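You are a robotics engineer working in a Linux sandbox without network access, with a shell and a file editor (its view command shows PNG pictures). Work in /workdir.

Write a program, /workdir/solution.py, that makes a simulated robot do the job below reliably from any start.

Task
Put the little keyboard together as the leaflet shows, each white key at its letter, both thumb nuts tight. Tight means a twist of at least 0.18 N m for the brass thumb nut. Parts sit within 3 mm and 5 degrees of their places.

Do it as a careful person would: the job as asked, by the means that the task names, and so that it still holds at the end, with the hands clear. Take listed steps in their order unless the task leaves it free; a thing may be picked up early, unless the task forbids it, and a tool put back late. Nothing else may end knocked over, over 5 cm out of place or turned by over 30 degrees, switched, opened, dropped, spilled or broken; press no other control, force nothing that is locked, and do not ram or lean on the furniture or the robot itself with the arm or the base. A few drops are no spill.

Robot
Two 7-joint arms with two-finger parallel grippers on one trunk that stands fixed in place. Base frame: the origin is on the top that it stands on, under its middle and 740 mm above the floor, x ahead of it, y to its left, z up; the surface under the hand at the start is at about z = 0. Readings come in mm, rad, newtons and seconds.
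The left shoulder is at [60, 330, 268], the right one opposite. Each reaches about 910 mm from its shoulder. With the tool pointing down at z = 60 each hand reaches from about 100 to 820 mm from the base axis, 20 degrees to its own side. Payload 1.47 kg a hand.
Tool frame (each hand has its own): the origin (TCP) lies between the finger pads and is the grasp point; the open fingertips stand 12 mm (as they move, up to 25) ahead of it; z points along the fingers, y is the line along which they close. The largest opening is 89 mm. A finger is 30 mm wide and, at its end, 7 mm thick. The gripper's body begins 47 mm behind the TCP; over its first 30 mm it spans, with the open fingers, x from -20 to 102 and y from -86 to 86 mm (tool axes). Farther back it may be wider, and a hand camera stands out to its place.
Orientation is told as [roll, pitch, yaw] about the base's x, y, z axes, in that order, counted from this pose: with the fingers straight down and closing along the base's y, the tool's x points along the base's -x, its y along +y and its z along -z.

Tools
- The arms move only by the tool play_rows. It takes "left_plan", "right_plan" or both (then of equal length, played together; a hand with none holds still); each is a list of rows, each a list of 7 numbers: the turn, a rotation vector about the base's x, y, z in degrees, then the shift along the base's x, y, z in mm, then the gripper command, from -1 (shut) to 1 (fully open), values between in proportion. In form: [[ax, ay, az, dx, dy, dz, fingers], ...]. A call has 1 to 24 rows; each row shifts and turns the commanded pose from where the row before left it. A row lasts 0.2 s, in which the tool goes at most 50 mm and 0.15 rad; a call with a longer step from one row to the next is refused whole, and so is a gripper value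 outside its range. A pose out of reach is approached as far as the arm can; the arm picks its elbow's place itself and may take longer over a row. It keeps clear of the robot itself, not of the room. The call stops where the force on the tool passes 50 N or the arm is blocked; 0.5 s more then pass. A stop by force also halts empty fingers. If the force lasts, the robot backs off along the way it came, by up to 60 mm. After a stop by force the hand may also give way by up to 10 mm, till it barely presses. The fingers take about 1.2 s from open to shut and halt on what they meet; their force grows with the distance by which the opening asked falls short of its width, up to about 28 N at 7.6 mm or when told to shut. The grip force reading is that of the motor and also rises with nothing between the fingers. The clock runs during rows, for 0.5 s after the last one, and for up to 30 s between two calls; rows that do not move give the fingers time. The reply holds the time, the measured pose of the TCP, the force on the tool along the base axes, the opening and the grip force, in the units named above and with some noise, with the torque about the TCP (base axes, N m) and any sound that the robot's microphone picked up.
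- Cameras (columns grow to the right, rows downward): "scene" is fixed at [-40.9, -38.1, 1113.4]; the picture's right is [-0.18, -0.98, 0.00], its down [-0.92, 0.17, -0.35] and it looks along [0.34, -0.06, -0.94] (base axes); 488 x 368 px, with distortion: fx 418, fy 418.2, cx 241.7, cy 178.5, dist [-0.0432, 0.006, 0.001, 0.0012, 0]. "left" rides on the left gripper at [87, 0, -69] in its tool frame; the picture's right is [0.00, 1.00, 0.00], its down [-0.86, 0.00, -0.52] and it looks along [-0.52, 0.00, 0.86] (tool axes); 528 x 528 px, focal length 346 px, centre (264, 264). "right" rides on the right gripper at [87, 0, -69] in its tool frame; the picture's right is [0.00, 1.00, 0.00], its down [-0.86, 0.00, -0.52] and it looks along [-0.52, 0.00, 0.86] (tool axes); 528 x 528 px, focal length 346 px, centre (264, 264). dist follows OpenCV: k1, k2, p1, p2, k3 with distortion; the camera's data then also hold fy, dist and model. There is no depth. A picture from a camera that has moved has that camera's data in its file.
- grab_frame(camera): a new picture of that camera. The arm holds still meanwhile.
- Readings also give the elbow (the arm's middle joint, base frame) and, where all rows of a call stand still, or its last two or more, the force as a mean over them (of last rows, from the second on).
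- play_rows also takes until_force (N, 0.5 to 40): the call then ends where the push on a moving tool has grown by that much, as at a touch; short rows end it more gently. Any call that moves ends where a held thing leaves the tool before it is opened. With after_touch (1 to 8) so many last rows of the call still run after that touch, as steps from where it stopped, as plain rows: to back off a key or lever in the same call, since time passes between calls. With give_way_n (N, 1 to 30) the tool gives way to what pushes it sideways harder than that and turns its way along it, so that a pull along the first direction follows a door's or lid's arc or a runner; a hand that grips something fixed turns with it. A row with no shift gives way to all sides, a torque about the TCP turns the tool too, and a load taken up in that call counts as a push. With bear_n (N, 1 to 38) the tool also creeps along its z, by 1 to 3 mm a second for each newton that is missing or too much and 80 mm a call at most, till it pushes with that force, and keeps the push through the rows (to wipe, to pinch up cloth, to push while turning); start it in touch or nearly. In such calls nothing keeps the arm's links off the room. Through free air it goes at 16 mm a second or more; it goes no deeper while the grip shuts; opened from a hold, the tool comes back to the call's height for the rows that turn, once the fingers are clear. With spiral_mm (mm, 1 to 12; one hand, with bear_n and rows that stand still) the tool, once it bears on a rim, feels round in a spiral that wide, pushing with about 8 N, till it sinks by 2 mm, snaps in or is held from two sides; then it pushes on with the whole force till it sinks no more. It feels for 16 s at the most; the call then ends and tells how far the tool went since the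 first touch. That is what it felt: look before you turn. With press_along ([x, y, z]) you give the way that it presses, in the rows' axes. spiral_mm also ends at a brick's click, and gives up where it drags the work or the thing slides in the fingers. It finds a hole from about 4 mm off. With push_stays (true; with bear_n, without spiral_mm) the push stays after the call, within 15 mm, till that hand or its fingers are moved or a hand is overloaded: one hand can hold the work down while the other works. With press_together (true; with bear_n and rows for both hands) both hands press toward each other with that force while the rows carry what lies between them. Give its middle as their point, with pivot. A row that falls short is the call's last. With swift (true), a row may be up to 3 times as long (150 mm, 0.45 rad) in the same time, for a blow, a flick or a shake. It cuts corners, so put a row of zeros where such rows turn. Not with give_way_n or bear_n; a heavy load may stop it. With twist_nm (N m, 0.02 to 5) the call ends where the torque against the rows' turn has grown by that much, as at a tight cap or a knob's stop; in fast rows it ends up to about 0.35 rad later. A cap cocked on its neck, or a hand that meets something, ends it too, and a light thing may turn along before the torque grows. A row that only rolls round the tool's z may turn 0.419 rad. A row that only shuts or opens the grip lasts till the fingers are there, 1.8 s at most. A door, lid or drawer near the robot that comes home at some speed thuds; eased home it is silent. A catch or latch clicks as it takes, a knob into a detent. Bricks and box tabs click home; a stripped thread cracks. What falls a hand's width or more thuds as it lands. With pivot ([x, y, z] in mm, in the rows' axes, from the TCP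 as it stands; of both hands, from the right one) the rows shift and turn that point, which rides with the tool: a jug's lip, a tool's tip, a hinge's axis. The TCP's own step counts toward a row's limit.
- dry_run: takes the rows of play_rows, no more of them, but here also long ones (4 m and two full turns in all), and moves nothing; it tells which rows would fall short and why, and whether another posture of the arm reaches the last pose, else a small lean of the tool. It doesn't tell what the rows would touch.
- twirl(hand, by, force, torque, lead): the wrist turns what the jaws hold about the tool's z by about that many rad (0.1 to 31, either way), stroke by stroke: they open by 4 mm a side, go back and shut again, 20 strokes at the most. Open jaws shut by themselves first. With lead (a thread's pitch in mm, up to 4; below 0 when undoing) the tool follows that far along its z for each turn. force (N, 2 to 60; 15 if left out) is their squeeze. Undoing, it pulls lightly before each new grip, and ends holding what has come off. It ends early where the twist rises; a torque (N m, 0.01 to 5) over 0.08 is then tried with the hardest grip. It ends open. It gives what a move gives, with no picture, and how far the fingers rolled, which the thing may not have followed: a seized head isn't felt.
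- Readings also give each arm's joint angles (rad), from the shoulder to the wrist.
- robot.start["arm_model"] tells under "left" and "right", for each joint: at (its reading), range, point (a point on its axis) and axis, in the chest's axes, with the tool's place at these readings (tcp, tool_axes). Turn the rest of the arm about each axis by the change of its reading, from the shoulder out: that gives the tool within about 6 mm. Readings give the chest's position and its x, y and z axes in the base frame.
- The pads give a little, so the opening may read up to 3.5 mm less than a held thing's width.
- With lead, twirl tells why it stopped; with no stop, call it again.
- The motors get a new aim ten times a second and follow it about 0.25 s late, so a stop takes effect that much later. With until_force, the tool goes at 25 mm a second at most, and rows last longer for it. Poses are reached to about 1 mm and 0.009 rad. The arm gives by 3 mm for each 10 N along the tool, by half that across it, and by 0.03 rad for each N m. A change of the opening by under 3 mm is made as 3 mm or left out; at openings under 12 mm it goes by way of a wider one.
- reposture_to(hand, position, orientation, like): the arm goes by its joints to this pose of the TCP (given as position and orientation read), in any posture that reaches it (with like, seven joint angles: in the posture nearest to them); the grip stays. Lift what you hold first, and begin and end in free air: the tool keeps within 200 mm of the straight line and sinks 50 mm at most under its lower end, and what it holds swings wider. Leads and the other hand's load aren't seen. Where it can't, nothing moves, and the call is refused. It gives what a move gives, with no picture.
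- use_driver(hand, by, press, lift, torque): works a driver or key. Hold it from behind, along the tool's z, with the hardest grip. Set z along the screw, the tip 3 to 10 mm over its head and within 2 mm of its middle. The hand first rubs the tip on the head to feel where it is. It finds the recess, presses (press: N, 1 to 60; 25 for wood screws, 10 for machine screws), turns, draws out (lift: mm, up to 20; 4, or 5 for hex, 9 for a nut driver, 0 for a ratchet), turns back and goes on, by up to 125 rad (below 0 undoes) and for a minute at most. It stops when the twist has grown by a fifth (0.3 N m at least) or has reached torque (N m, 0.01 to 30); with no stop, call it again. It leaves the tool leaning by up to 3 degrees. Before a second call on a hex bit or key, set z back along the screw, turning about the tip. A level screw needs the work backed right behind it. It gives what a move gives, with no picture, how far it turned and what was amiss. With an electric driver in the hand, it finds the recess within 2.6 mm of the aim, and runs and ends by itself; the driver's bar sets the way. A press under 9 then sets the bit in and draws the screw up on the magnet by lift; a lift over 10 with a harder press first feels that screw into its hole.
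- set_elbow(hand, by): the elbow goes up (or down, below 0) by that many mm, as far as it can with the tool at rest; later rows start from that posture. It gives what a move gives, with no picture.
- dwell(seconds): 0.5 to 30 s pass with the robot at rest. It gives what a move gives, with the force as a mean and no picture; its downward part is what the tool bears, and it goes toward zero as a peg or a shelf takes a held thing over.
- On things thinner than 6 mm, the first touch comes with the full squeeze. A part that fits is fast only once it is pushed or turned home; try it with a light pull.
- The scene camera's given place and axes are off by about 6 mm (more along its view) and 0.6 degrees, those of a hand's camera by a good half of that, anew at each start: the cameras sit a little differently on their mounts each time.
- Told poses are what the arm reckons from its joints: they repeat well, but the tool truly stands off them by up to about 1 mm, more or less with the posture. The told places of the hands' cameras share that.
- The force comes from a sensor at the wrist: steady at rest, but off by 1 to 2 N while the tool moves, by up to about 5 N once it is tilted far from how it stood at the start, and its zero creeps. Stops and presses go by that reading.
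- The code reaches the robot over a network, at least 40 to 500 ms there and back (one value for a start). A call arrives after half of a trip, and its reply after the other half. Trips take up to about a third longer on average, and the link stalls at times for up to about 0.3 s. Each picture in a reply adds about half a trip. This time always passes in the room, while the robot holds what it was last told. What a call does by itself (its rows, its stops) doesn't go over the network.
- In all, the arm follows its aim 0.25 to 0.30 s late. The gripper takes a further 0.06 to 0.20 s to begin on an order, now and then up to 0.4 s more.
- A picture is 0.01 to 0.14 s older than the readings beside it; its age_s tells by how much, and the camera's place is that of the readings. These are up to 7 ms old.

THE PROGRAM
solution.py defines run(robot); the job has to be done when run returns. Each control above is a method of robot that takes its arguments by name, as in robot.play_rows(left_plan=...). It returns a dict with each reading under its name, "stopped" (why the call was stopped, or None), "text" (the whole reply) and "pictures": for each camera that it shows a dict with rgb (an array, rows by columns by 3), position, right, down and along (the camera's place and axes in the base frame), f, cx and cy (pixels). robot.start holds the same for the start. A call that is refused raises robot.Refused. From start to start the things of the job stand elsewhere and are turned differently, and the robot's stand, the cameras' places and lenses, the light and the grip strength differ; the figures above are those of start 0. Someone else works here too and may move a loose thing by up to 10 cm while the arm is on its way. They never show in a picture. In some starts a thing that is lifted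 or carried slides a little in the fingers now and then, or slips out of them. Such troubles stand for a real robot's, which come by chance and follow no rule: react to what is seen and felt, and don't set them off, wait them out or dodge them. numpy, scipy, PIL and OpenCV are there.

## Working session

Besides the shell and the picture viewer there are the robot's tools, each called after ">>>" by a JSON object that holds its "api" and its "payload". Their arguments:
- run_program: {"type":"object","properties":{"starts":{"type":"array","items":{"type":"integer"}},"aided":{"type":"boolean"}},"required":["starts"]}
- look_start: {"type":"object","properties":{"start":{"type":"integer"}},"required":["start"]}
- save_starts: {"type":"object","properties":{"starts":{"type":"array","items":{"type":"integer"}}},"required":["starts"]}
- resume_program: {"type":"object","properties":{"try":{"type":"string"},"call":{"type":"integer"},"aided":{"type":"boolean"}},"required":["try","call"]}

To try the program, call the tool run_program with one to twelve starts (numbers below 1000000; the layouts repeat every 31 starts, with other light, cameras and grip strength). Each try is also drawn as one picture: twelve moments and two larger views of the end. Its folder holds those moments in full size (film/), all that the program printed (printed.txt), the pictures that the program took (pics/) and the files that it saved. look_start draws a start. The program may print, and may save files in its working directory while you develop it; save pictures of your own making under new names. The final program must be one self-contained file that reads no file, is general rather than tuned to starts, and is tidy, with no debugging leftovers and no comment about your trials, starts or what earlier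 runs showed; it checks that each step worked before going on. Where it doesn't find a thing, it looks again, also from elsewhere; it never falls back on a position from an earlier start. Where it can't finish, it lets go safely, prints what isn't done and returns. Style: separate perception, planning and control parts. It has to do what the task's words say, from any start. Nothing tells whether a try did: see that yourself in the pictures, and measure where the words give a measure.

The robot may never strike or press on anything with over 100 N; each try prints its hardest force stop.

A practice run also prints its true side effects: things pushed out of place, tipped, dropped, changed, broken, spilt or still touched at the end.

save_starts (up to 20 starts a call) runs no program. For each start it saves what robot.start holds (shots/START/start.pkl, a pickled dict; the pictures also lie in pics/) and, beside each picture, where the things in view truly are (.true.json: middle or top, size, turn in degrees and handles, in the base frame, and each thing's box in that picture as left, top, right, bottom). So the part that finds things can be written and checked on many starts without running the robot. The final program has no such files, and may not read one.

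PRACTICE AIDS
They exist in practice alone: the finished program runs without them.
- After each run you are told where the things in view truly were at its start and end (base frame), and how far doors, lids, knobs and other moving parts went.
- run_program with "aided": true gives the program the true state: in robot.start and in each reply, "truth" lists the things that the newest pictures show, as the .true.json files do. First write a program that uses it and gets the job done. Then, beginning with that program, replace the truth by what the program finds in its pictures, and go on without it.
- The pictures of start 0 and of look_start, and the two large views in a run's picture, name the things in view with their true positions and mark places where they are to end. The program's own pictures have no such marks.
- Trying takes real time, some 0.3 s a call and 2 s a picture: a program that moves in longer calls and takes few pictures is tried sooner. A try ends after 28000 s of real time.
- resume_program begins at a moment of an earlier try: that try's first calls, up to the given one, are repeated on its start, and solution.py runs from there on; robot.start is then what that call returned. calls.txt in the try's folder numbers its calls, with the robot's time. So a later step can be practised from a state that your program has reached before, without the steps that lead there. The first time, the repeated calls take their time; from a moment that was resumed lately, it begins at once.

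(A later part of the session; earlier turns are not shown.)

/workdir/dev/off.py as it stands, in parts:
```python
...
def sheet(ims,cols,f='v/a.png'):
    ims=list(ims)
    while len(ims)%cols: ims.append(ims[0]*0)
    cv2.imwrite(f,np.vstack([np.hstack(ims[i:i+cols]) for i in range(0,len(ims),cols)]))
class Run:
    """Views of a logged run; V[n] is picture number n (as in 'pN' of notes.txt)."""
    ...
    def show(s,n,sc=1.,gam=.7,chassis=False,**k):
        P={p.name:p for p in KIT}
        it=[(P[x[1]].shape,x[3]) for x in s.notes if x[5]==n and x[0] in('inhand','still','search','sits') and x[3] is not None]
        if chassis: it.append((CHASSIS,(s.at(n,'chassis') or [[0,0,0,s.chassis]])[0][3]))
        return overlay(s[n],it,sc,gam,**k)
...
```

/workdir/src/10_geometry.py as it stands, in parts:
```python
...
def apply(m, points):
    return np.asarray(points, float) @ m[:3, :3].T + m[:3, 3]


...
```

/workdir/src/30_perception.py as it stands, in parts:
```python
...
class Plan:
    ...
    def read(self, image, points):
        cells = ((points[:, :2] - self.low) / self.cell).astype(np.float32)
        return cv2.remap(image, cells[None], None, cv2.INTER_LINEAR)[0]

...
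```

```bash
cd /workdir && cat src/70_*.py; cat dev/hook.py dev/off.py dev/build.sh dev/ed.py
```

```text
# =============================================================================
# The job
# =============================================================================

ATTEMPTS = 8
NUT_TORQUE, NUT_LEAD = 0.25, 1.0


class Job:
    def __init__(self, robot):
        link = Link(robot)
        self.arms = {arm.kinematics: arm for arm in (Arm(link, "left"), Arm(link, "right"))}
        self.bench = Bench()
        self.planner = Planner(self.bench, list(self.arms))
        self.busy = None

    # ----- Getting about -----

    def rise(self, arm):
        if lowest_point(arm.aim, arm.hold) < CLEAR_HEIGHT - 5:
            arm.move(lifted(arm.aim, arm.hold))

    def travel(self, arm, target):
        self.rise(arm)
        for via in self.planner.way(arm.kinematics, arm.joints, target, arm.hold):
            arm.reposture(via)

    def park(self, arm):
        self.travel(arm, self.planner.parking(arm.kinematics))

    def use(self, kinematics):
        """The arm to work with; the other one gets out of its way."""
        if self.busy not in (None, kinematics):
            self.park(self.arms[self.busy])
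        self.busy = kinematics
        return self.arms[kinematics]

    def nearest(self, point):
        return min(self.arms, key=lambda k: np.hypot(*(point - k.shoulder)[:2]))

    def look_from(self, arm, tool):
        self.travel(arm, tool)
        if not arm.hold:
            arm.set_opening(FULL_OPENING)
        return arm.look()

    # ----- Finding things -----

    def overview(self, x, y):
        arm = self.use(self.nearest(np.array([x, y, 0])))
        return self.look_from(arm, overview_pose(x, y))

    def sweep(self, x=370.0, first=80.0):
        """Views from high up, going outwards on either side for as long as the board lies beneath."""
        views = []
        for side in (1, -1):
            for y in np.arange(first, 740, 160):
                views.append(self.overview(x, side * y))
                ahead = np.array([(along, side * (y + 40), BOARD_TOP) for along in range(200, 600, 5)])
                if views[-1].sample(views[-1].paint("mat"), ahead).mean() < 0.2:
                    break
        return views

    def survey(self):
        """Finds the board and the chassis, learns both cameras on the chassis, then finds the parts."""
        bench = self.bench
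        for arm in sorted(self.arms.values(), key=lambda a: -a.tool[1, 3] * a.kinematics.side):
            arm.reposture(arm.kinematics.from_polar([0.3 * arm.kinematics.side, 280, 330, 0, 0, 0]))
        views = self.sweep()
        if find_chassis(views) is None:
            views += self.sweep(450.0, 10.0)
        bench.chassis, bench.board = find_chassis(views), find_board(views)
        if bench.chassis is None:
            raise Setback("the chassis is nowhere to be seen")
        for kinematics in reversed(self.arms):
            arm = self.use(kinematics)
            bearing, radius = kinematics.polar(bench.chassis)[:2]
            own = [view for view in views if view.camera is arm.camera]
            for height, spin in ((200, 0), (135, -1.8), (135, 0), (135, 1.8)):
                own.append(self.look_from(arm, kinematics.from_polar([bearing, min(radius, 620), height, 0, 0, spin])))
            bench.chassis, error = calibrate(arm.camera, own, bench.chassis)
            note("calibrate", arm.name, error, bench.chassis, None, difference(arm.camera.mount, np.eye(4)))  #DEV
            learn_colours(arm.camera, own, bench.chassis)
        bench.board = find_board(views)
        for part in bench.parts:
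            bench.search(part, views, bench.whole_plan())

    def find(self, part):
        """Finds a loose part from near by, looking ever more widely if need be; gives the views."""
        for round_ in range(5):
            if part.last_seen is not None:
                point = apply(part.last_seen, part.shape.middle)
                plan = self.planner.pick(part, part.last_seen, self.busy)
                arm = self.use(plan[0] if plan else self.nearest(point))
                views = [self.look_from(arm, tool) for tool in self.planner.viewpoints(arm.kinematics, point)]
                if views and self.bench.locate(part, views):
                    if np.linalg.norm(apply(part.pose, part.shape.middle) - point) < 50:
                        return views
                    continue
                if round_ == 0 and self.bench.locate(part, [self.overview(370, point[1] + y) for y in (-70, 70)]):
                    continue
            part.last_seen = None
            self.bench.search(part, self.sweep(*((440, 10), (300, 80))[round_ % 2]), self.bench.whole_plan())
        raise Setback("it is nowhere to be seen")

    # ----- Handling parts -----

    def pick(self, part, views):
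        plan = self.planner.pick(part, part.pose, self.busy)
        if plan is None:
            raise Setback("no hand can take it where it lies")
        kinematics, hold, opening = plan
        arm = self.use(kinematics)
        before = backed_off(part.pose @ inverse(hold.pose), APPROACH)
        self.travel(arm, lifted(before))
        arm.set_opening(opening)
        arm.move(before)
        if not self.bench.still_there(part, views, arm.look()):
            raise Setback("it is no longer where it was")
        target = part.pose @ inverse(hold.pose)
        if arm.feel(target) > 3 or not arm.grasp(hold):
            arm.move(before)
            raise Setback("the fingers did not get it")
        part.pose = None
        arm.move(shift(z=20) @ arm.aim, stride=8)
        self.rise(arm)
        return arm

    def measure_hold(self, arm):
        """Looks how the part sits between the fingers; gives the view."""
        view = arm.look()
        found = find_in_hand(arm.hold.part, arm.hold.pose, view)
        if found is None:
            raise Setback("it does not sit in the fingers as it should")
        arm.hold.pose = found
        return view

    def deliver(self, arm):
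        """Seats what the arm holds, or brings it a step nearer to that."""
        if self.planner.seating(arm.kinematics, arm.hold):
            self.seat(arm)
        elif arm.hold.grip.along[2] < 0:
            self.measure_hold(arm)
            self.set_down(arm)
        else:
            self.deliver(self.hand_over(arm))

    def set_down(self, arm):
        hold = arm.hold
        target = self.planner.resting_place(arm.kinematics, hold)
        if target is None:
            raise Setback("there is no free spot for it")
        self.travel(arm, lifted(target, hold))
        arm.move(shift(z=25) @ target)
        arm.feel(shift(z=-2) @ target, stride=2.5)
        hold.part.last_seen = hold.part.pose = arm.tool @ hold.pose
        arm.release(hold.width + 13)
        arm.move(backed_off(arm.aim, APPROACH))

    def hand_over(self, giver):
        self.measure_hold(giver)
        plan = self.planner.handover(giver.kinematics, giver.hold)
        if plan is None:
            raise Setback("the other hand cannot take it")
        offering, taking, hold = plan
        taker = self.arms[self.planner.other(giver.kinematics)]
        self.travel(giver, offering)
        self.measure_hold(giver)
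        taking = giver.tool @ giver.hold.pose @ inverse(hold.pose)
        taker.set_opening(hold.width + 18)
        try:
            self.travel(taker, backed_off(taking, 50))
            if taker.feel(taking) > 3 or not taker.grasp(hold):
                raise Setback("the other hand did not get it")
            giver.release(giver.hold.width + 13)
        finally:
            empty, full = (giver, taker) if taker.hold else (taker, giver)
            self.busy = full.kinematics
            empty.move(backed_off(empty.aim, 50))
            self.park(empty)
        return taker

    def line_up(self, arm):
        """Brings the held part just over its seat; gives the tool's pose at the seat and the height to let go at."""
        hold = arm.hold
        for stage in range(3):
            if stage and not self.bench.track_chassis([self.measure_hold(arm)], arm.load):
                raise Setback("the chassis is no longer where it was")
            seating = self.planner.seating(arm.kinematics, hold)
            if seating is None:
                raise Setback("it has slid too far in the fingers")
            target = self.bench.chassis @ seating[0] @ inverse(hold.pose)
            if stage:
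                arm.move(shift(z=hold.part.entry + (9, 3)[stage - 1]) @ target)
            else:
                self.travel(arm, lifted(target, hold))
        return target, seating[1]

    def seat(self, arm):
        hold, part = arm.hold, arm.hold.part
        for _ in range(3):
            target, drop = self.line_up(arm)
            arm.feel(shift(z=drop if drop else -0.5) @ target, stride=2)
            note("down", part.name, drop, arm.tool, None, difference(arm.tool, target))  #DEV
            self.measure_hold(arm)
            distance, angle = part.misfit(inverse(self.bench.chassis) @ arm.tool @ hold.pose)
            if distance < (part.entry - 2.5 if isinstance(part, Nut) else drop + 3) and angle < 0.08:
                break
        else:
            raise Setback("it does not go into its seat")
        part.last_seen = self.bench.chassis @ part.seat
        if not isinstance(part, Nut):
            arm.release(hold.release)
        elif not arm.screw(NUT_TORQUE, NUT_LEAD):
            raise Setback("it did not get tight")
        arm.move(shift(z=15) @ arm.aim, stride=8)
        self.rise(arm)
        arm.set_opening(FULL_OPENING)
        view = arm.look()
        if self.bench.track_chassis([view], [(part.shape, part.last_seen)]):
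            self.bench.set_seated(part, self.bench.sits(part, [view]))

    def recover(self):
        """Gets both hands empty and clear after a setback."""
        for arm in self.arms.values():
            if arm.hold:
                arm.play([np.zeros(6)] * 3)
                hold = arm.hold
                if arm.opening < hold.width - 4.5:
                    hold.part.last_seen = self.bench.settled(hold.part, arm.tool @ hold.pose)
                    arm.hold = None
                else:
                    self.set_down(arm)
            self.rise(arm)

    def mount(self, part):
        """Puts one part in its place; tells whether that worked."""
        for _ in range(ATTEMPTS):
            try:
                self.recover()
                views = self.find(part)
                if part.misfit(inverse(self.bench.chassis) @ part.pose)[0] < 4:
                    self.bench.set_seated(part, self.bench.sits(part, views))
                else:
                    self.deliver(self.pick(part, views))
            except Setback as setback:
                print(f"{part.name}: {setback}")
            if part.seated is not None:
                return True
        return False

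    def assemble(self):
        self.survey()
        for part in self.bench.parts:
            if skip(part): continue  #DEV
            if not self.mount(part):
                break

    def leave(self):
        self.recover()
        for arm in self.arms.values():
            self.park(arm)


def run(robot):
    job = Job(robot)
    for step in (job.assemble, job.leave):
        try:
            step()
        except Setback as setback:
            print(f"Stopped: {setback}")
    missing = [part.name for part in job.bench.parts if part.seated is None]
    print("Not in place: " + ", ".join(missing) if missing else "The keyboard is put together.")


# ---- development only ----
import pickle as _pickle, time as _time, traceback as _tb
_LOG, _NOTES, _PIC, _LINES, _print = [], [], [0], [], print
def print(text):
    _LINES.append(text)
def note(kind, name, value, where=None, part=None, extra=None):
    _NOTES.append((kind, name, value, where, extra, _PIC[0], len(_LOG)))
    s = "" if where is None else "%s yaw %.1f tilt %.1f" % ((apply(where, part.shape.middle) if part else where[:3, 3]).round(1).tolist(), np.degrees(heading(where[:3, 0])), np.degrees(np.arccos(np.clip(where[2, 2], -1, 1))))
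    if extra is not None: s += " d %s %s" % (extra[:3].round(1).tolist(), (extra[3:] * 1000).round().astype(int).tolist())
    print("  #%d p%d %s %s %.2f %s" % (len(_LOG), _PIC[0], kind, name, value, s))
def skip(part):
    return SKIP(part)
class _Recorder:
    def __init__(self, robot):
        self._robot, self.start, self.Refused = robot, robot.start, robot.Refused
    def __getattr__(self, control):
        def call(**arguments):
            try:
                reply = getattr(self._robot, control)(**arguments)
            except self.Refused as e:
                _LOG.append((control, arguments, str(e))); raise
            kept = dict(reply)
            kept["pictures"] = {k: {**p, "rgb": cv2.imencode(".png", np.asarray(p["rgb"], np.uint8))[1]} for k, p in (reply.get("pictures") or {}).items()}
            _PIC[0] += len(kept["pictures"]); _LOG.append((control, arguments, kept))
            if reply["stopped"]: print("  #%d stopped: %s" % (len(_LOG), reply["stopped"][:70]))
            return reply
        return call
_run = run
def run(robot):
    t = _time.time(), _time.process_time()
    try:
        _run(_Recorder(robot))
    except Exception:
        print("Traceback " + _tb.format_exc()[-850:])
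    _pickle.dump(({k: v for k, v in robot.start.items() if k != "pictures"}, _LOG, _NOTES), open("log.pkl", "wb"))
    open("notes.txt", "w").write("\n".join(_LINES) + "\n")
    _print("\n".join(l[:900 if "Traceback" in l else 110] for l in dict.fromkeys(_LINES) if not l.startswith("  #")))
    _print("calls %d pics %d real %.0f cpu %.0f" % (len(_LOG), _PIC[0], _time.time() - t[0], _time.process_time() - t[1]))
import os; os.environ['OPENBLAS_NUM_THREADS']='1'
import pickle,glob,sys,time
for _f in sorted(glob.glob('/workdir/src/*.py')): exec(compile(open(_f).read(),_f,'exec'))
note=lambda *a:None
np.set_printoptions(suppress=True,linewidth=200)
def load(f):
    o,truth,start=pickle.load(open(f,'rb')); cams={h:Camera() for h in('left','right')}; V=[]
    cf=f.replace('data.pkl','cal.pkl'); ch=None
    if os.path.exists(cf):
        ch,m=pickle.load(open(cf,'rb'))
        for h in m: cams[h].mount=m[h]
    for d in o:
        v=View(d['pic'],cams[d['hand']],d['tool'],d['opening']); v.tag=d['tag']; v.hand=d['hand']; v.truth=d['truth']; V.append(v)
    return V,cams,ch,truth,start
def overlay(v,items,sc=1.5,gam=.7,mask=True,around=None):
    im=cv2.resize((255*(v.image/255.)**gam).astype(np.uint8),None,fx=sc,fy=sc,interpolation=cv2.INTER_CUBIC)
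    if mask: cv2.drawContours(im,cv2.findContours(cv2.resize(1-v.clear,None,fx=sc,fy=sc),0,1)[0],-1,(255,0,255),1)
    for sh,T in items:
        for p in Outline(v,sh,T).pixels: cv2.circle(im,tuple(np.round(((p+.5)*sc-.5)*4).astype(int).tolist()),3,(0,255,255),-1,cv2.LINE_AA,2)
    if around is not None:
        c=(v.project(around[0])+.5)*sc-.5; im=cv2.getRectSubPix(im,(around[1],around[1]),tuple(map(float,c)))
    return np.ascontiguousarray(im[...,::-1])
def sheet(ims,cols,f='v/a.png'):
    ims=list(ims)
    while len(ims)%cols: ims.append(ims[0]*0)
    cv2.imwrite(f,np.vstack([np.hstack(ims[i:i+cols]) for i in range(0,len(ims),cols)]))
class Run:
    """Views of a logged run; V[n] is picture number n (as in 'pN' of notes.txt)."""
    def __init__(s,d):
        d=glob.glob('/workdir/runs/*'+str(d))[-1]; s.dir=d
        s.start,s.log,s.notes=pickle.load(open(d+'/log.pkl','rb')); s.cams={h:Camera() for h in('left','right')}; s.pics=[None]; last=s.start; s.cache={}
        for n in s.notes:
            if n[0]=='calibrate': s.cams[n[1]].mount=nudged(np.eye(4),n[4]); s.chassis=n[3]; s.ncal=n[5]
        for c,a,r in s.log:
            if isinstance(r,str): continue
            if 'left_position' in r: last=r
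            for h,p in r['pictures'].items(): s.pics.append((h,p,last))
    def __getitem__(s,n):
        if n not in s.cache:
            h,p,l=s.pics[n]; T=pose(l[h+'_position'],Rotation.from_euler('xyz',l[h+'_orientation']).as_matrix()@np.diag([-1,1,-1.]))
            v=s.cache[n]=View({**p,'rgb':cv2.imdecode(p['rgb'],-1)},s.cams[h],T,l[h+'_opening']); v.hand=h; v.n=n
        return s.cache[n]
    def at(s,n,kind): return [x for x in s.notes if x[5]==n and x[0]==kind]
    def show(s,n,sc=1.,gam=.7,chassis=False,**k):
        P={p.name:p for p in KIT}
        it=[(P[x[1]].shape,x[3]) for x in s.notes if x[5]==n and x[0] in('inhand','still','search','sits') and x[3] is not None]
        if chassis: it.append((CHASSIS,(s.at(n,'chassis') or [[0,0,0,s.chassis]])[0][3]))
        return overlay(s[n],it,sc,gam,**k)
KIT=kit(); PART={p.name:p for p in KIT}
#!/bin/bash
# build.sh final | build.sh dev 'skip-expression'
cd /workdir
if [ "$1" = final ]; then cat src/*.py | grep -v '#DEV$' > solution.py
else (cat src/*.py dev/hook.py; echo "SKIP = lambda part: ${2:-False}") > solution.py; fi
python3 -c "import ast;ast.parse(open('solution.py').read())" && wc -l solution.py
import glob
def edit(n,*pairs):
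    p=glob.glob('/workdir/src/%d_*'%n)[0]; s=open(p).read()
    for a,b in pairs:
        assert s.count(a)==1,(p,a,s.count(a)); s=s.replace(a,b)
    open(p,'w').write(s)
def between(n,a,b,new):
    p=glob.glob('/workdir/src/%d_*'%n)[0]; s=open(p).read(); i=s.index(a); j=s.index(b,i) if b else len(s)
    open(p,'w').write(s[:i]+new+s[j:])
```

```bash
cd /workdir && for s in 128 133 136 145; do echo == $s; grep calibrate runs/011_start$s/notes.txt; done; grep -E "inhand|down|grasp" runs/011_start133/notes.txt | cut -c1-150 | head -120
```

```text
== 128
  #23 p10 calibrate right 0.65 [445.7, 151.6, 11.0] yaw -90.2 tilt 0.0 d [0.2, -5.4, -3.7] [-23, -15, 6]
  #32 p14 calibrate left 0.25 [444.9, 150.2, 11.0] yaw -90.0 tilt 0.0 d [-1.8, -2.0, -1.8] [3, 8, -3]
== 133
  #25 p11 calibrate right 0.27 [479.7, -35.4, 11.0] yaw 82.7 tilt 0.0 d [2.9, 0.8, 0.2] [1, -4, 4]
  #34 p15 calibrate left 0.21 [479.7, -35.4, 11.0] yaw 82.7 tilt 0.0 d [0.4, -0.2, -9.2] [2, -3, 9]
== 136
  #25 p11 calibrate right 0.42 [393.6, -102.0, 11.0] yaw -90.2 tilt 0.0 d [-0.5, 1.5, 0.6] [5, 1, 4]
  #34 p15 calibrate left 0.24 [394.5, -100.3, 11.0] yaw -90.0 tilt 0.0 d [-0.2, 1.4, -2.8] [4, 6, 1]
== 145
  #25 p11 calibrate right 0.35 [445.4, 149.5, 11.0] yaw -90.1 tilt 0.0 d [0.6, 1.8, -4.0] [3, -1, -2]
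  #34 p15 calibrate left 0.24 [445.6, 149.9, 11.0] yaw -89.8 tilt 0.0 d [1.1, -0.5, 2.5] [-5, 0, -2]
  #44 p18 grasp white key C 13.60 [511.9, 294.3, 41.9] yaw 1.8 tilt 179.5
  #48 p19 inhand white key C 0.83 [470.3, -82.8, 110.0] yaw 82.5 tilt 0.3 d [0.8, 0.3, -1.1] [0, 1, 3]
  #50 p20 inhand white key C 0.92 [472.0, -83.2, 70.4] yaw 82.6 tilt 0.3 d [0.2, 0.0, -0.0] [0, 5, -1]
  #52 p20 down white key C 0.00 [460.6, -86.7, 59.8] yaw 172.7 tilt 179.7 d [0.4, -0.2, 0.4] [3, 2, -2]
  #53 p21 inhand white key C 0.91 [471.8, -83.1, 38.5] yaw 82.6 tilt 0.2 d [0.1, -0.0, 0.5] [0, -5, -1]
  #68 p25 grasp white key D 13.60 [320.2, 232.5, 42.0] yaw -2.1 tilt 179.5
  #72 p26 inhand white key D 0.89 [474.0, -59.6, 110.1] yaw 82.9 tilt 0.8 d [1.1, 0.1, -1.6] [0, 11, 1]
  #74 p27 inhand white key D 0.91 [474.2, -59.0, 70.1] yaw 82.5 tilt 0.5 d [-0.4, -0.0, 0.0] [0, -4, 0]
  #76 p27 down white key D 0.00 [475.1, -60.1, 60.1] yaw 172.5 tilt 179.6 d [-0.2, -0.6, 1.1] [2, 0, -4]
  #77 p28 inhand white key D 0.90 [474.1, -59.8, 38.7] yaw 82.3 tilt 0.1 d [0.1, 0.3, 0.6] [0, -1, 3]
  #92 p32 grasp white key E 13.60 [500.4, 172.8, 42.8] yaw 1.0 tilt 179.4
  #96 p33 inhand white key E 0.81 [477.2, -36.1, 109.4] yaw 82.5 tilt 0.2 d [0.5, 0.2, -0.5] [0, -1, 2]
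  #98 p34 inhand white key E 0.90 [477.0, -35.8, 70.1] yaw 82.6 tilt 0.0 d [-0.2, -0.1, -0.3] [0, 3, -3]
  #100 p34 down white key E 0.00 [478.5, -32.0, 61.3] yaw 172.6 tilt 179.9 d [-0.1, -0.3, 1.8] [0, 0, -1]
  #101 p35 inhand white key E 0.88 [477.3, -36.4, 39.3] yaw 82.6 tilt 0.0 d [-0.1, 0.2, 0.8] [0, 0, 1]
  #116 p39 grasp white key F 12.20 [321.1, 350.2, 46.1] yaw -1.1 tilt 179.9
  #120 p40 inhand white key F 0.76 [480.7, -13.6, 109.2] yaw 82.1 tilt 0.2 d [-0.1, 0.7, 0.1] [0, -4, 9]
  #122 p41 inhand white key F 0.82 [479.7, -11.7, 69.6] yaw 82.9 tilt 0.3 d [0.1, -0.3, 0.2] [0, -1, -4]
  #124 p41 down white key F 10.00 [480.4, -17.8, 74.1] yaw 172.7 tilt 179.6 d [0.2, 0.2, 10.1] [-5, 0, -4]
  #125 p42 inhand white key F 0.93 [480.6, -12.8, 48.7] yaw 82.6 tilt 0.3 d [-0.2, -0.2, -0.3] [0, -2, -4]
  #140 p46 grasp white key G 12.20 [320.5, 178.5, 41.8] yaw 2.4 tilt 179.8
  #144 p47 inhand white key G 0.90 [483.8, 9.9, 109.0] yaw 82.9 tilt 0.2 d [0.0, -0.0, -0.2] [0, -6, -1]
  #146 p48 inhand white key G 0.90 [483.1, 10.3, 69.8] yaw 82.2 tilt 0.2 d [0.1, 0.3, -0.3] [0, 4, 3]
  #148 p48 down white key G 0.00 [483.5, 8.8, 60.1] yaw 172.9 tilt 179.8 d [-0.2, 0.1, 0.7] [2, 0, 2]
  #149 p49 inhand white key G 0.92 [483.5, 10.6, 38.5] yaw 82.8 tilt 0.2 d [-0.4, -0.0, 0.4] [0, -3, -1]
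  #164 p53 grasp white key A 12.20 [500.0, 231.5, 42.1] yaw -2.0 tilt 179.8
  #168 p54 inhand white key A 0.87 [486.3, 33.7, 109.4] yaw 82.6 tilt 0.2 d [0.3, 0.4, -0.1] [0, 0, 5]
  #170 p55 inhand white key A 0.93 [486.0, 33.7, 69.5] yaw 82.3 tilt 0.3 d [0.5, -0.2, -1.0] [0, 3, -3]
  #172 p55 down white key A 0.00 [487.8, 34.8, 77.4] yaw 172.4 tilt 179.5 d [0.1, -0.4, 18.3] [-1, -6, -6]
  #173 p56 inhand white key A 0.91 [486.6, 33.4, 56.2] yaw 82.2 tilt 0.1 d [0.0, 0.1, -0.1] [0, 4, 1]
  #176 p57 inhand white key A 0.86 [486.3, 33.2, 108.7] yaw 82.8 tilt 0.0 d [0.0, -0.1, 0.4] [0, -6, -1]
  #178 p58 inhand white key A 0.92 [486.7, 34.3, 69.7] yaw 82.2 tilt 0.2 d [-0.1, 0.2, -0.0] [0, 2, 2]
  #180 p58 down white key A 0.00 [487.8, 35.0, 59.9] yaw 172.9 tilt 179.6 d [0.0, -0.0, 0.3] [1, -3, 1]
  #181 p59 inhand white key A 0.92 [487.0, 33.6, 38.2] yaw 82.8 tilt 0.2 d [-0.4, -0.1, 0.3] [0, 0, -1]
  #196 p63 grasp white key B 12.20 [320.5, 283.9, 42.3] yaw 1.0 tilt 179.3
  #200 p64 inhand white key B 0.88 [489.2, 57.2, 108.8] yaw 82.9 tilt 0.6 d [0.7, -0.0, 0.6] [0, -9, 0]
  #202 p65 inhand white key B 0.90 [489.1, 56.7, 69.8] yaw 82.2 tilt 0.2 d [-0.4, 0.3, -0.7] [0, 5, 3]
  #204 p65 down white key B 0.00 [491.5, 61.3, 60.3] yaw 172.4 tilt 179.7 d [0.4, -0.3, 0.5] [2, 1, -3]
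  #205 p66 inhand white key B 0.92 [489.8, 56.4, 38.5] yaw 82.5 tilt 0.2 d [0.2, -0.5, 0.5] [0, -4, -5]
  #220 p70 grasp white key C' 22.40 [506.0, 369.3, 46.5] yaw -27.1 tilt 179.5
  #224 p71 inhand white key C' 0.95 [492.2, 80.7, 108.5] yaw 82.9 tilt 0.1 d [0.3, -0.1, 0.6] [0, -3, 0]
  #226 p72 inhand white key C' 0.92 [492.0, 80.1, 70.1] yaw 82.3 tilt 0.2 d [0.1, -0.0, 0.0] [0, -2, -2]
  #228 p72 down white key C' 9.00 [493.6, 79.5, 73.0] yaw 172.3 tilt 179.8 d [0.3, -0.2, 8.5] [1, -3, 1]
  #229 p73 inhand white key C' 0.95 [492.9, 79.8, 46.6] yaw 82.3 tilt 0.2 d [-0.2, 0.2, 0.3] [0, 0, 1]
  #245 p77 grasp black key 1 12.20 [527.1, -401.7, 51.4] yaw -10.3 tilt 179.7
  #248 p78 inhand black key 1 0.83 [514.8, -399.3, 114.2] yaw 79.6 tilt 0.2 d [-0.4, -0.0, 0.5] [0, -1, 1]
  #265 p81 grasp black key 1 11.90 [322.1, 88.1, 55.5] yaw 172.4 tilt 179.3
  #269 p82 inhand black key 1 0.87 [449.0, -69.2, 114.8] yaw 82.2 tilt 0.2 d [-0.3, 0.3, 0.1] [0, -6, 5]
  #271 p83 inhand black key 1 0.82 [448.6, -70.8, 76.3] yaw 82.8 tilt 0.7 d [0.9, -0.1, -1.1] [0, 19, -1]
  #273 p83 down black key 1 0.00 [461.5, -73.1, 74.3] yaw 172.8 tilt 179.6 d [0.2, -0.8, 0.8] [5, 8, -1]
  #274 p84 inhand black key 1 0.81 [450.0, -71.4, 45.1] yaw 82.5 tilt 0.5 d [-0.6, 0.2, -0.2] [0, -1, 2]
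  #289 p88 grasp black key 2 11.60 [485.3, -489.6, 57.0] yaw 16.9 tilt 179.9
  #293 p89 inhand black key 2 0.87 [453.4, -42.3, 113.9] yaw 82.9 tilt 0.4 d [-1.0, -0.2, 0.2] [0, 9, -3]
  #295 p90 inhand black key 2 0.91 [452.9, -43.2, 75.5] yaw 82.8 tilt 0.9 d [1.0, 0.2, 0.5] [0, 9, 2]
  #297 p90 down black key 2 0.00 [464.7, -44.1, 75.3] yaw 172.5 tilt 179.2 d [0.7, 0.1, 0.0] [-2, 4, -2]
  #298 p91 inhand black key 2 0.87 [453.7, -42.6, 44.5] yaw 82.5 tilt 0.4 d [-0.2, 0.1, -0.1] [0, -10, 1]
  #313 p95 grasp black key 3 11.90 [504.2, -247.1, 55.4] yaw -14.0 tilt 179.2
  #317 p96 inhand black key 3 0.87 [457.9, -1.3, 115.4] yaw 82.6 tilt 0.4 d [0.2, -0.1, -0.6] [0, -4, -2]
  #319 p97 inhand black key 3 0.78 [458.5, -2.4, 75.6] yaw 82.1 tilt 0.7 d [0.3, 0.4, 0.1] [0, 12, 7]
  #321 p97 down black key 3 0.00 [470.2, -2.9, 74.2] yaw 172.9 tilt 179.6 d [0.2, 0.4, 0.5] [2, 1, 0]
  #322 p98 inhand black key 3 0.86 [458.7, -1.3, 44.6] yaw 82.8 tilt 0.5 d [-0.6, -0.2, 0.3] [0, -10, -4]
  #337 p102 grasp black key 4 12.20 [515.9, -344.6, 52.1] yaw -0.8 tilt 179.3
  #340 p103 inhand black key 4 0.86 [501.7, -344.6, 113.2] yaw 89.3 tilt 1.0 d [-2.2, 0.0, 1.3] [0, -30, -1]
  #357 p106 grasp black key 4 11.90 [322.3, 85.5, 56.0] yaw 172.0 tilt 179.3
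  #361 p107 inhand black key 4 0.68 [462.9, 24.3, 108.6] yaw 82.5 tilt 8.5 d [-4.8, 0.1, 12.8] [0, -153, 2]
  #363 p108 inhand black key 4 0.69 [461.5, 25.1, 77.1] yaw 82.4 tilt 2.7 d [1.9, 0.2, -3.3] [-1, 52, 4]
  #365 p108 down black key 4 0.00 [476.5, 22.5, 89.9] yaw 172.6 tilt 174.2 d [0.7, -0.4, 12.1] [-3, 0, -5]
  #366 p109 inhand black key 4 0.65 [463.7, 24.1, 54.5] yaw 82.2 tilt 1.4 d [-1.9, 0.1, 2.6] [0, -24, 1]
  #369 p110 inhand black key 4 0.78 [460.2, 25.0, 121.0] yaw 82.4 tilt 6.6 d [4.5, 0.4, -10.2] [-1, 113, 6]
  #371 p111 inhand black key 4 0.81 [460.8, 24.9, 76.6] yaw 82.4 tilt 0.4 d [0.9, -0.0, -1.5] [0, 13, 0]
  #373 p111 down black key 4 0.00 [474.1, 23.3, 74.1] yaw 173.2 tilt 179.7 d [0.1, 0.1, -0.4] [-3, 5, -2]
  #374 p112 inhand black key 4 0.84 [461.4, 24.8, 46.3] yaw 82.5 tilt 3.4 d [1.0, -0.1, -4.9] [0, 55, -2]
  #389 p116 grasp black key 5 11.90 [480.1, -310.1, 55.7] yaw -1.0 tilt 179.0
  #393 p117 inhand black key 5 0.92 [465.4, 51.6, 114.9] yaw 82.3 tilt 0.8 d [-0.4, 0.2, 0.7] [0, -14, 3]
  #395 p118 inhand black key 5 0.91 [465.0, 50.9, 76.1] yaw 82.0 tilt 0.9 d [0.3, 0.4, -1.1] [0, 15, 7]
  #397 p118 down black key 5 0.00 [477.1, 50.1, 74.4] yaw 173.4 tilt 179.5 d [0.5, 0.3, 0.6] [5, 7, 5]
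  #398 p119 inhand black key 5 0.86 [465.1, 51.8, 44.7] yaw 82.9 tilt 0.8 d [0.2, -0.0, 0.1] [0, 5, -1]
  #413 p123 grasp pitch wheel 13.90 [245.3, -416.9, 70.7] yaw -58.5 tilt 165.0
  #417 p124 inhand pitch wheel 0.66 [497.4, -169.7, 119.0] yaw 82.4 tilt 19.9 d [-5.8, 0.0, 5.3] [0, 80, 1]
  #419 p125 inhand pitch wheel 0.80 [506.6, -171.3, 97.0] yaw 82.8 tilt 19.3 d [4.3, 0.0, -1.7] [0, 80, 0]
  #421 p125 down pitch wheel 0.00 [500.1, -171.2, 90.9] yaw -7.2 tilt 174.7 d [-0.6, -0.9, -1.3] [-1, 10, 2]
  #422 p126 inhand pitch wheel 0.71 [501.3, -171.5, 51.7] yaw 82.7 tilt 35.2 d [-1.0, 0.0, 0.6] [0, 100, 0]
  #437 p130 grasp modulation wheel 13.90 [341.7, -455.1, 70.2] yaw -81.9 tilt 179.7
  #441 p131 inhand modulation wheel 0.85 [501.3, -134.6, 120.2] yaw 82.5 tilt 11.2 d [-5.6, -0.0, 4.3] [0, 200, 0]
  #443 p132 inhand modulation wheel 0.71 [514.7, -135.8, 101.8] yaw 83.0 tilt 5.1 d [7.1, 0.0, -5.4] [0, -350, 0]
  #445 p132 down modulation wheel 2.00 [510.2, -135.3, 89.0] yaw -7.3 tilt 173.7 d [0.2, 0.1, 1.8] [-2, -1, 1]
  #446 p133 inhand modulation wheel 0.72 [499.2, -134.0, 52.4] yaw 82.7 tilt 35.0 d [-8.4, -0.0, 3.8] [0, -350, 0]
  #449 p134 inhand modulation wheel 0.79 [513.3, -136.3, 123.4] yaw 82.6 tilt 41.5 d [5.1, 0.0, 1.3] [0, -200, 1]
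  #451 p135 inhand modulation wheel 0.72 [508.5, -133.8, 96.4] yaw 82.7 tilt 65.0 d [0.9, -0.0, -0.6] [0, -350, -1]
  #453 p135 down modulation wheel 0.00 [507.4, -134.9, 92.7] yaw -7.3 tilt 179.8 d [-1.0, 0.2, 0.9] [3, 0, 1]
  #454 p136 inhand modulation wheel 0.72 [502.3, -134.1, 54.4] yaw 82.7 tilt 80.1 d [-4.2, -0.0, -0.0] [0, -350, -1]
  #457 p137 inhand modulation wheel 0.78 [506.7, -134.5, 122.6] yaw 82.7 tilt 74.9 d [-0.9, -0.0, 1.7] [0, 0, -1]
  #459 p138 inhand modulation wheel 0.77 [507.5, -135.6, 95.7] yaw 82.8 tilt 79.6 d [-0.1, -0.0, -0.3] [0, -80, 0]
  #461 p138 down modulation wheel 0.00 [516.6, -136.4, 106.4] yaw -7.3 tilt 174.7 d [-0.7, 0.1, 14.0] [0, 2, 3]
  #462 p139 inhand modulation wheel 0.69 [506.7, -135.0, 64.5] yaw 82.9 tilt 85.5 d [0.2, -0.0, 3.0] [0, 80, -1]
  #481 p142 grasp modulation wheel 13.90 [338.5, 28.5, 72.0] yaw -7.9 tilt 179.2
  #485 p143 inhand modulation wheel 0.72 [509.0, -135.9, 124.8] yaw 82.5 tilt 4.7 d [1.3, 0.0, -0.1] [0, 80, 1]
  #487 p144 inhand modulation wheel 0.75 [508.1, -134.6, 95.4] yaw 82.6 tilt 20.0 d [-0.2, 0.0, -0.2] [0, -350, 1]
  #489 p144 down modulation wheel 0.00 [506.2, -134.3, 89.2] yaw -7.3 tilt 179.7 d [-0.1, 0.5, 1.2] [2, 3, 0]
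  #490 p145 inhand modulation wheel 0.68 [501.9, -133.7, 49.1] yaw 82.6 tilt 19.8 d [-5.6, -0.0, 5.4] [0, -80, 0]
  #493 p146 inhand modulation wheel 0.66 [508.0, -134.6, 119.0] yaw 82.7 tilt 10.3 d [0.0, -0.0, 6.1] [0, 80, 0]
  #495 p147 inhand modulation wheel 0.72 [506.6, -135.0, 92.4] yaw 82.6 tilt 10.5 d [-2.0, 0.0, 2.6] [0, 80, 1]
  #497 p147 down modulation wheel 0.00 [516.0, -136.3, 107.6] yaw -7.2 tilt 175.9 d [-1.3, 0.0, 6.1] [-2, 1, 2]
  #498 p148 inhand modulation wheel 0.63 [508.3, -135.5, 62.4] yaw 82.7 tilt 35.1 d [1.9, -0.0, -3.0] [0, -350, 0]
  #501 p149 inhand modulation wheel 0.70 [507.2, -134.6, 124.4] yaw 82.6 tilt 29.9 d [-0.2, 0.0, 0.3] [0, 0, 0]
  #503 p150 inhand modulation wheel 0.68 [506.5, -135.9, 93.4] yaw 82.5 tilt 34.7 d [-1.7, -0.0, 2.2] [0, -80, -1]
  #505 p150 down modulation wheel 0.00 [508.4, -134.8, 101.9] yaw -7.2 tilt 174.5 d [-0.8, 0.5, -0.0] [-1, 1, 2]
  #506 p151 inhand modulation wheel 0.77 [506.8, -134.6, 53.2] yaw 82.8 tilt 50.1 d [0.1, -0.0, 0.1] [0, -350, -1]
  #523 p155 grasp hinge cover 31.60 [243.7, -98.0, 45.9] yaw -36.1 tilt 175.0
  #527 p156 inhand hinge cover 0.87 [414.6, 7.0, 108.4] yaw -97.4 tilt 0.6 d [-0.9, -0.1, -0.2] [0, -16, -2]
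  #529 p157 inhand hinge cover 0.90 [414.9, 6.6, 85.8] yaw -97.7 tilt 0.1 d [-0.2, 0.1, -0.3] [0, 3, 5]
  #531 p157 down hinge cover 0.00 [424.7, 83.3, 73.9] yaw 82.5 tilt 179.6 d [-0.1, 0.4, 0.2] [-6, 1, -4]
  #532 p158 inhand hinge cover 0.88 [414.7, 7.1, 48.7] yaw -97.7 tilt 0.7 d [-0.1, 0.0, 0.1] [0, -6, 1]
  #547 p162 grasp thumb nut 1 25.20 [338.2, -281.1, 44.0] yaw 6.6 tilt 177.8
  #551 p163 inhand thumb nut 1 0.84 [396.5, -102.5, 103.7] yaw 22.8 tilt 0.3 d [-4.7, 0.0, 3.9] [0, 7, 0]
  #553 p164 inhand thumb nut 1 0.83 [401.9, -97.5, 85.1] yaw 22.3 tilt 0.1 d [0.2, 0.0, 0.4] [0, 0, 0]
  #555 p164 down thumb nut 1 0.00 [406.1, -96.9, 101.9] yaw 22.8 tilt 179.8 d [0.6, 0.6, 7.6] [1, -2, 2]
  #556 p165 inhand thumb nut 1 0.83 [401.7, -98.8, 71.9] yaw 22.8 tilt 0.8 d [-0.3, -0.0, 0.0] [0, -16, 0]
```

```bash
cd /workdir && cat dev/t8.py; cat dev/t_cal.py; cat dev/fing.py | head -50
```

```text
exec(open('dev/off.py').read())
def pads(o):
    h,t=o/2,fingertip(o)
    sh=Shape([box((-1,1),(-1,1),(-201,-200))],[(np.array([(15,s*h,t),(-15,s*h,t),(-15,s*h,t-40),(15,s*h,t-40)]),-s*Y) for s in(-1,1)],1.5)
    P=sh.points; k=((P[:,2]>t-.1)&(abs(P[:,0])<12))|((P[:,0]<-14.9)&(P[:,2]<t-3)&(P[:,2]>t-34))
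    for a in('points','tangents','normals','spans','marked','sharp'): setattr(sh,a,getattr(sh,a)[k])
    return sh
sets=[]
for s in(4,9,12,21):
    V=load(f'runs/010_start{s}/data.pkl')[0]; sets+=[(s,h,[v for v in V if v.hand==h][:7]) for h in('left','right')]
for s in(128,133,136,145):
    R=Run(s); sets+=[(s,h,[R[n] for n in range(1,R.ncal+1) if R.pics[n][0]==h]) for h in('left','right')]
ims=[]
for s,h,V in sets:
    sh=pads(88.8); D=[difference(inverse(v.tool)@fit(sh,v.tool,[v],(),(9,9,9,1e-5,1e-5,1e-5),(4,3,2,1,1),v.tool[:3,:3]),np.eye(4))[:3] for v in V]
    print(s,h,np.median(D,0).round(1),np.std(D,0).round(1),difference(V[0].camera.mount,np.eye(4))[:3].round(1),[v.opening for v in V][:3])
    if s in(9,133): ims.append(overlay(V[-1],[(sh,V[-1].tool)],2.6,.5,False)[760:1250,:])
sheet(ims[:2],1)
exec(open('dev/off.py').read())
for f in sys.argv[1:]:
    cf=f.replace('data.pkl','cal.pkl')
    if os.path.exists(cf): os.remove(cf)
    V,cams,_,truth,_=load(f); t=time.time()
    c0=find_chassis([v for v in V if v.tag=='survey']); tr=[x for x in truth if 'chassis' in x['name']][0]
    print(f,tr['centre'],tr['yaw'],c0[:2,3],round(np.degrees(heading(c0[:3,0]))),round(time.time()-t,1))
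    for h in cams:
        c,e=calibrate(cams[h],[v for v in V if v.hand==h and v.tag in('survey','cal')],c0)
        d=difference(cams[h].mount,np.eye(4)); print('  ',h,c[:3,3].round(2),np.degrees(heading(c[:3,0])).round(2),round(e,2),d[:3].round(1),(d[3:]*1000).round(1),round(time.time()-t,1))
    pickle.dump((c,{h:cams[h].mount for h in cams}),open(cf,'wb'))
exec(open('dev/fit0.py').read())
C=pickle.load(open('dev/ch.pkl','rb')); cal=np.array([C[f'r{i}'] for i in range(7)])
def get(f):
    pic,_,l=pickle.load(open(f,'rb')); v=View(pic,cal)
    T=pose(l['right_position'],Rotation.from_euler('xyz',l['right_orientation']).as_matrix()@np.diag([-1,1,-1.])); return v,T,l
def plane(v,T,o,a,b,ra,rb,s=5):
    A,B=np.meshgrid(np.arange(*ra,1/s),np.arange(*rb,1/s)); P=o+A[...,None]*a+B[...,None]*b
    im=cv2.remap((255*(v.rgb/255.)**.45).astype(np.uint8),v.project(apply(T,P)).astype(np.float32),None,cv2.INTER_CUBIC)
    for x in range(ra[0],ra[1],10): cv2.line(im,((x-ra[0])*s,0),((x-ra[0])*s,999),(255,255,0) if x else (255,0,0),1); cv2.putText(im,str(x),((x-ra[0])*s,12),0,.4,(0,0,255))
    for x in range(rb[0],rb[1],10): cv2.line(im,(0,(x-rb[0])*s),(999,(x-rb[0])*s),(255,255,0) if x else (255,0,0),1); cv2.putText(im,str(x),(0,(x-rb[0])*s),0,.4,(0,0,255))
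    return im[...,::-1]
v,T,l=get('runs/005_start0/w0.pkl'); print((inverse(T)@v.told).round(4))
a=plane(v,T,Y*44.4,X,Z,(-30,30),(-70,30))
v,T,l=get('runs/009_start0/under2.pkl')
TL=pose(l['left_position'],Rotation.from_euler('xyz',l['left_orientation']).as_matrix()@np.diag([-1,1,-1.]))
b=cv2.resize((255*(v.rgb/255.)**.6).astype(np.uint8)[::-1,::-1,::-1],(500,500))
v,T,l=get('runs/005_start0/top.pkl')
import glob
v,T,l=get(glob.glob('runs/008*/side.pkl')[0])
c=cv2.resize((255*(v.rgb/255.)**.6).astype(np.uint8)[::-1,::-1,::-1][220:430,190:370],(430,500),interpolation=cv2.INTER_CUBIC)
cv2.imwrite('v/a.png',np.hstack([a,b,c]))
```

```bash
cd /workdir && cat > dev/t9.py <<'E'
exec(open('dev/off.py').read())
R=Run(133)
ims=[]
for n in (107,131,162,163,164,165):
    v=R[n]
    ims.append(R.show(n,1.6,.6,around=(apply(v.tool,(0,0,25)),500)))
sheet(ims,3)
E
python3 dev/t9.py; grep -E "nut" runs/011_start133/notes.txt | cut -c1-150 | head -12
```

```text
  #34 p15 search thumb nut 1 0.84 [337.7, -281.7, 19.5] yaw 0.9 tilt 2.7
  #34 p15 search thumb nut 2 0.77 [252.4, -350.5, 19.0] yaw -9.3 tilt 3.2
  #541 p161 search thumb nut 1 0.85 [337.3, -281.5, 18.7] yaw 0.5 tilt 3.9
  #545 p162 still thumb nut 1 0.81 [337.5, -281.3, 18.5] yaw 6.6 tilt 2.2
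  #547 p162 grasp thumb nut 1 25.20 [338.2, -281.1, 44.0] yaw 6.6 tilt 177.8
  #551 p163 inhand thumb nut 1 0.84 [396.5, -102.5, 103.7] yaw 22.8 tilt 0.3 d [-4.7, 0.0, 3.9] [0, 7, 0]
  #553 p164 inhand thumb nut 1 0.83 [401.9, -97.5, 85.1] yaw 22.3 tilt 0.1 d [0.2, 0.0, 0.4] [0, 0, 0]
  #555 p164 down thumb nut 1 0.00 [406.1, -96.9, 101.9] yaw 22.8 tilt 179.8 d [0.6, 0.6, 7.6] [1, -2, 2]
  #556 p165 inhand thumb nut 1 0.83 [401.7, -98.8, 71.9] yaw 22.8 tilt 0.8 d [-0.3, -0.0, 0.0] [0, -16, 0]
thumb nut 1: it did not get tight
  #563 p167 search thumb nut 1 0.76 [362.9, -91.2, 18.9] yaw 24.6 tilt 177.1
  #567 p169 search thumb nut 1 0.78 [362.5, -91.5, 18.3] yaw 19.9 tilt 177.3
```

View /workdir/v/a.png

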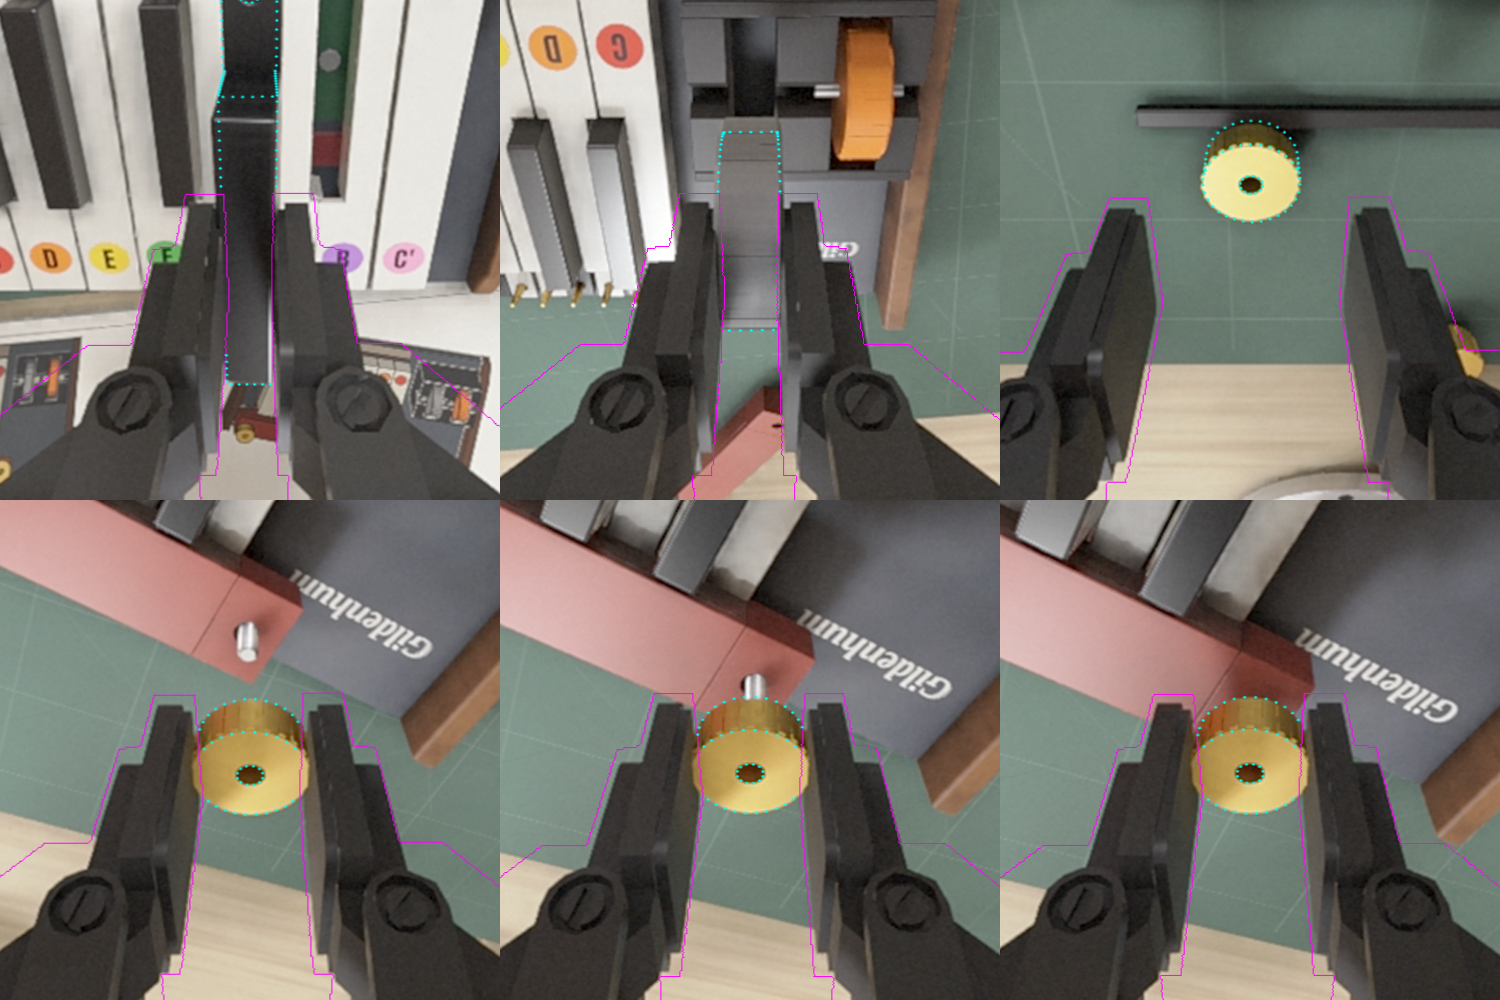

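```bash
cd /workdir && sed -i 's/^    sh=pads(88.8); D=/    for v in V: v.clear[:]=1\n    sh=pads(88.8); D=/' dev/t8.py && python3 dev/t8.py
```

```text
4 left [ 0.4 -0.5 -2.1] [0.3 0.4 0.3] [ 1.3  3.  -6. ] [88.9, 88.9, 88.9]
4 right [ 0.5 -0.4 -2.9] [0.3 0.3 0.2] [-0.8  1.3 -0.5] [88.9, 88.9, 88.9]
9 left [ 1.  -0.1 -1.3] [0.5 0.3 0.2] [ 1.2 -3.4 -3. ] [88.9, 88.9, 88.9]
9 right [ 0.9  0.3 -1.6] [0.3 0.3 0.2] [ 3.3 -0.6 -0.7] [88.9, 88.9, 88.9]
12 left [ 0.2  0.  -2.9] [0.2 0.2 0.1] [ 0.3 -0.3  0.5] [88.8, 88.8, 88.8]
12 right [ 0.3 -0.2 -1.9] [0.1 0.2 0.2] [ 0.9 -1.3  5.8] [88.8, 88.8, 88.8]
21 left [ 0.7 -0.7 -1.9] [0.3 0.3 0.2] [-0.5  2.1  2.1] [88.8, 88.8, 88.8]
21 right [ 0.7 -0.5 -2.1] [0.3 0.5 0.2] [ 2.8  0.  -5.9] [88.8, 88.8, 88.8]
128 left [ 0.4 -0.5 -2. ] [0.2 0.3 0.2] [-1.8 -2.  -1.8] [88.8, 88.8, 88.8]
128 right [ 6.6  1.8 -2.3] [2.2 0.7 1.6] [ 0.2 -5.4 -3.7] [88.8, 88.8, 88.8]
133 left [ 0.8 -0.1 -1.5] [0.3 0.3 0.2] [ 0.4 -0.2 -9.2] [88.7, 88.7, 88.7]
133 right [ 0.9 -0.  -2. ] [0.3 0.2 0.3] [2.9 0.8 0.2] [88.7, 88.7, 88.7]
136 left [ 0.3 -0.  -2.3] [0.2 0.1 0.1] [-0.2  1.4 -2.8] [88.7, 88.7, 88.7]
136 right [-1.3 -0.1 -2.4] [0.2 0.3 0.2] [-0.5  1.5  0.6] [88.7, 88.7, 88.7]
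145 left [ 1.2  0.6 -1.9] [0.3 0.3 0.1] [ 1.1 -0.5  2.5] [88.7, 88.7, 88.7]
145 right [ 0.8  0.2 -1.8] [0.3 0.3 0.4] [ 0.6  1.8 -4. ] [88.7, 88.7, 88.7]
```

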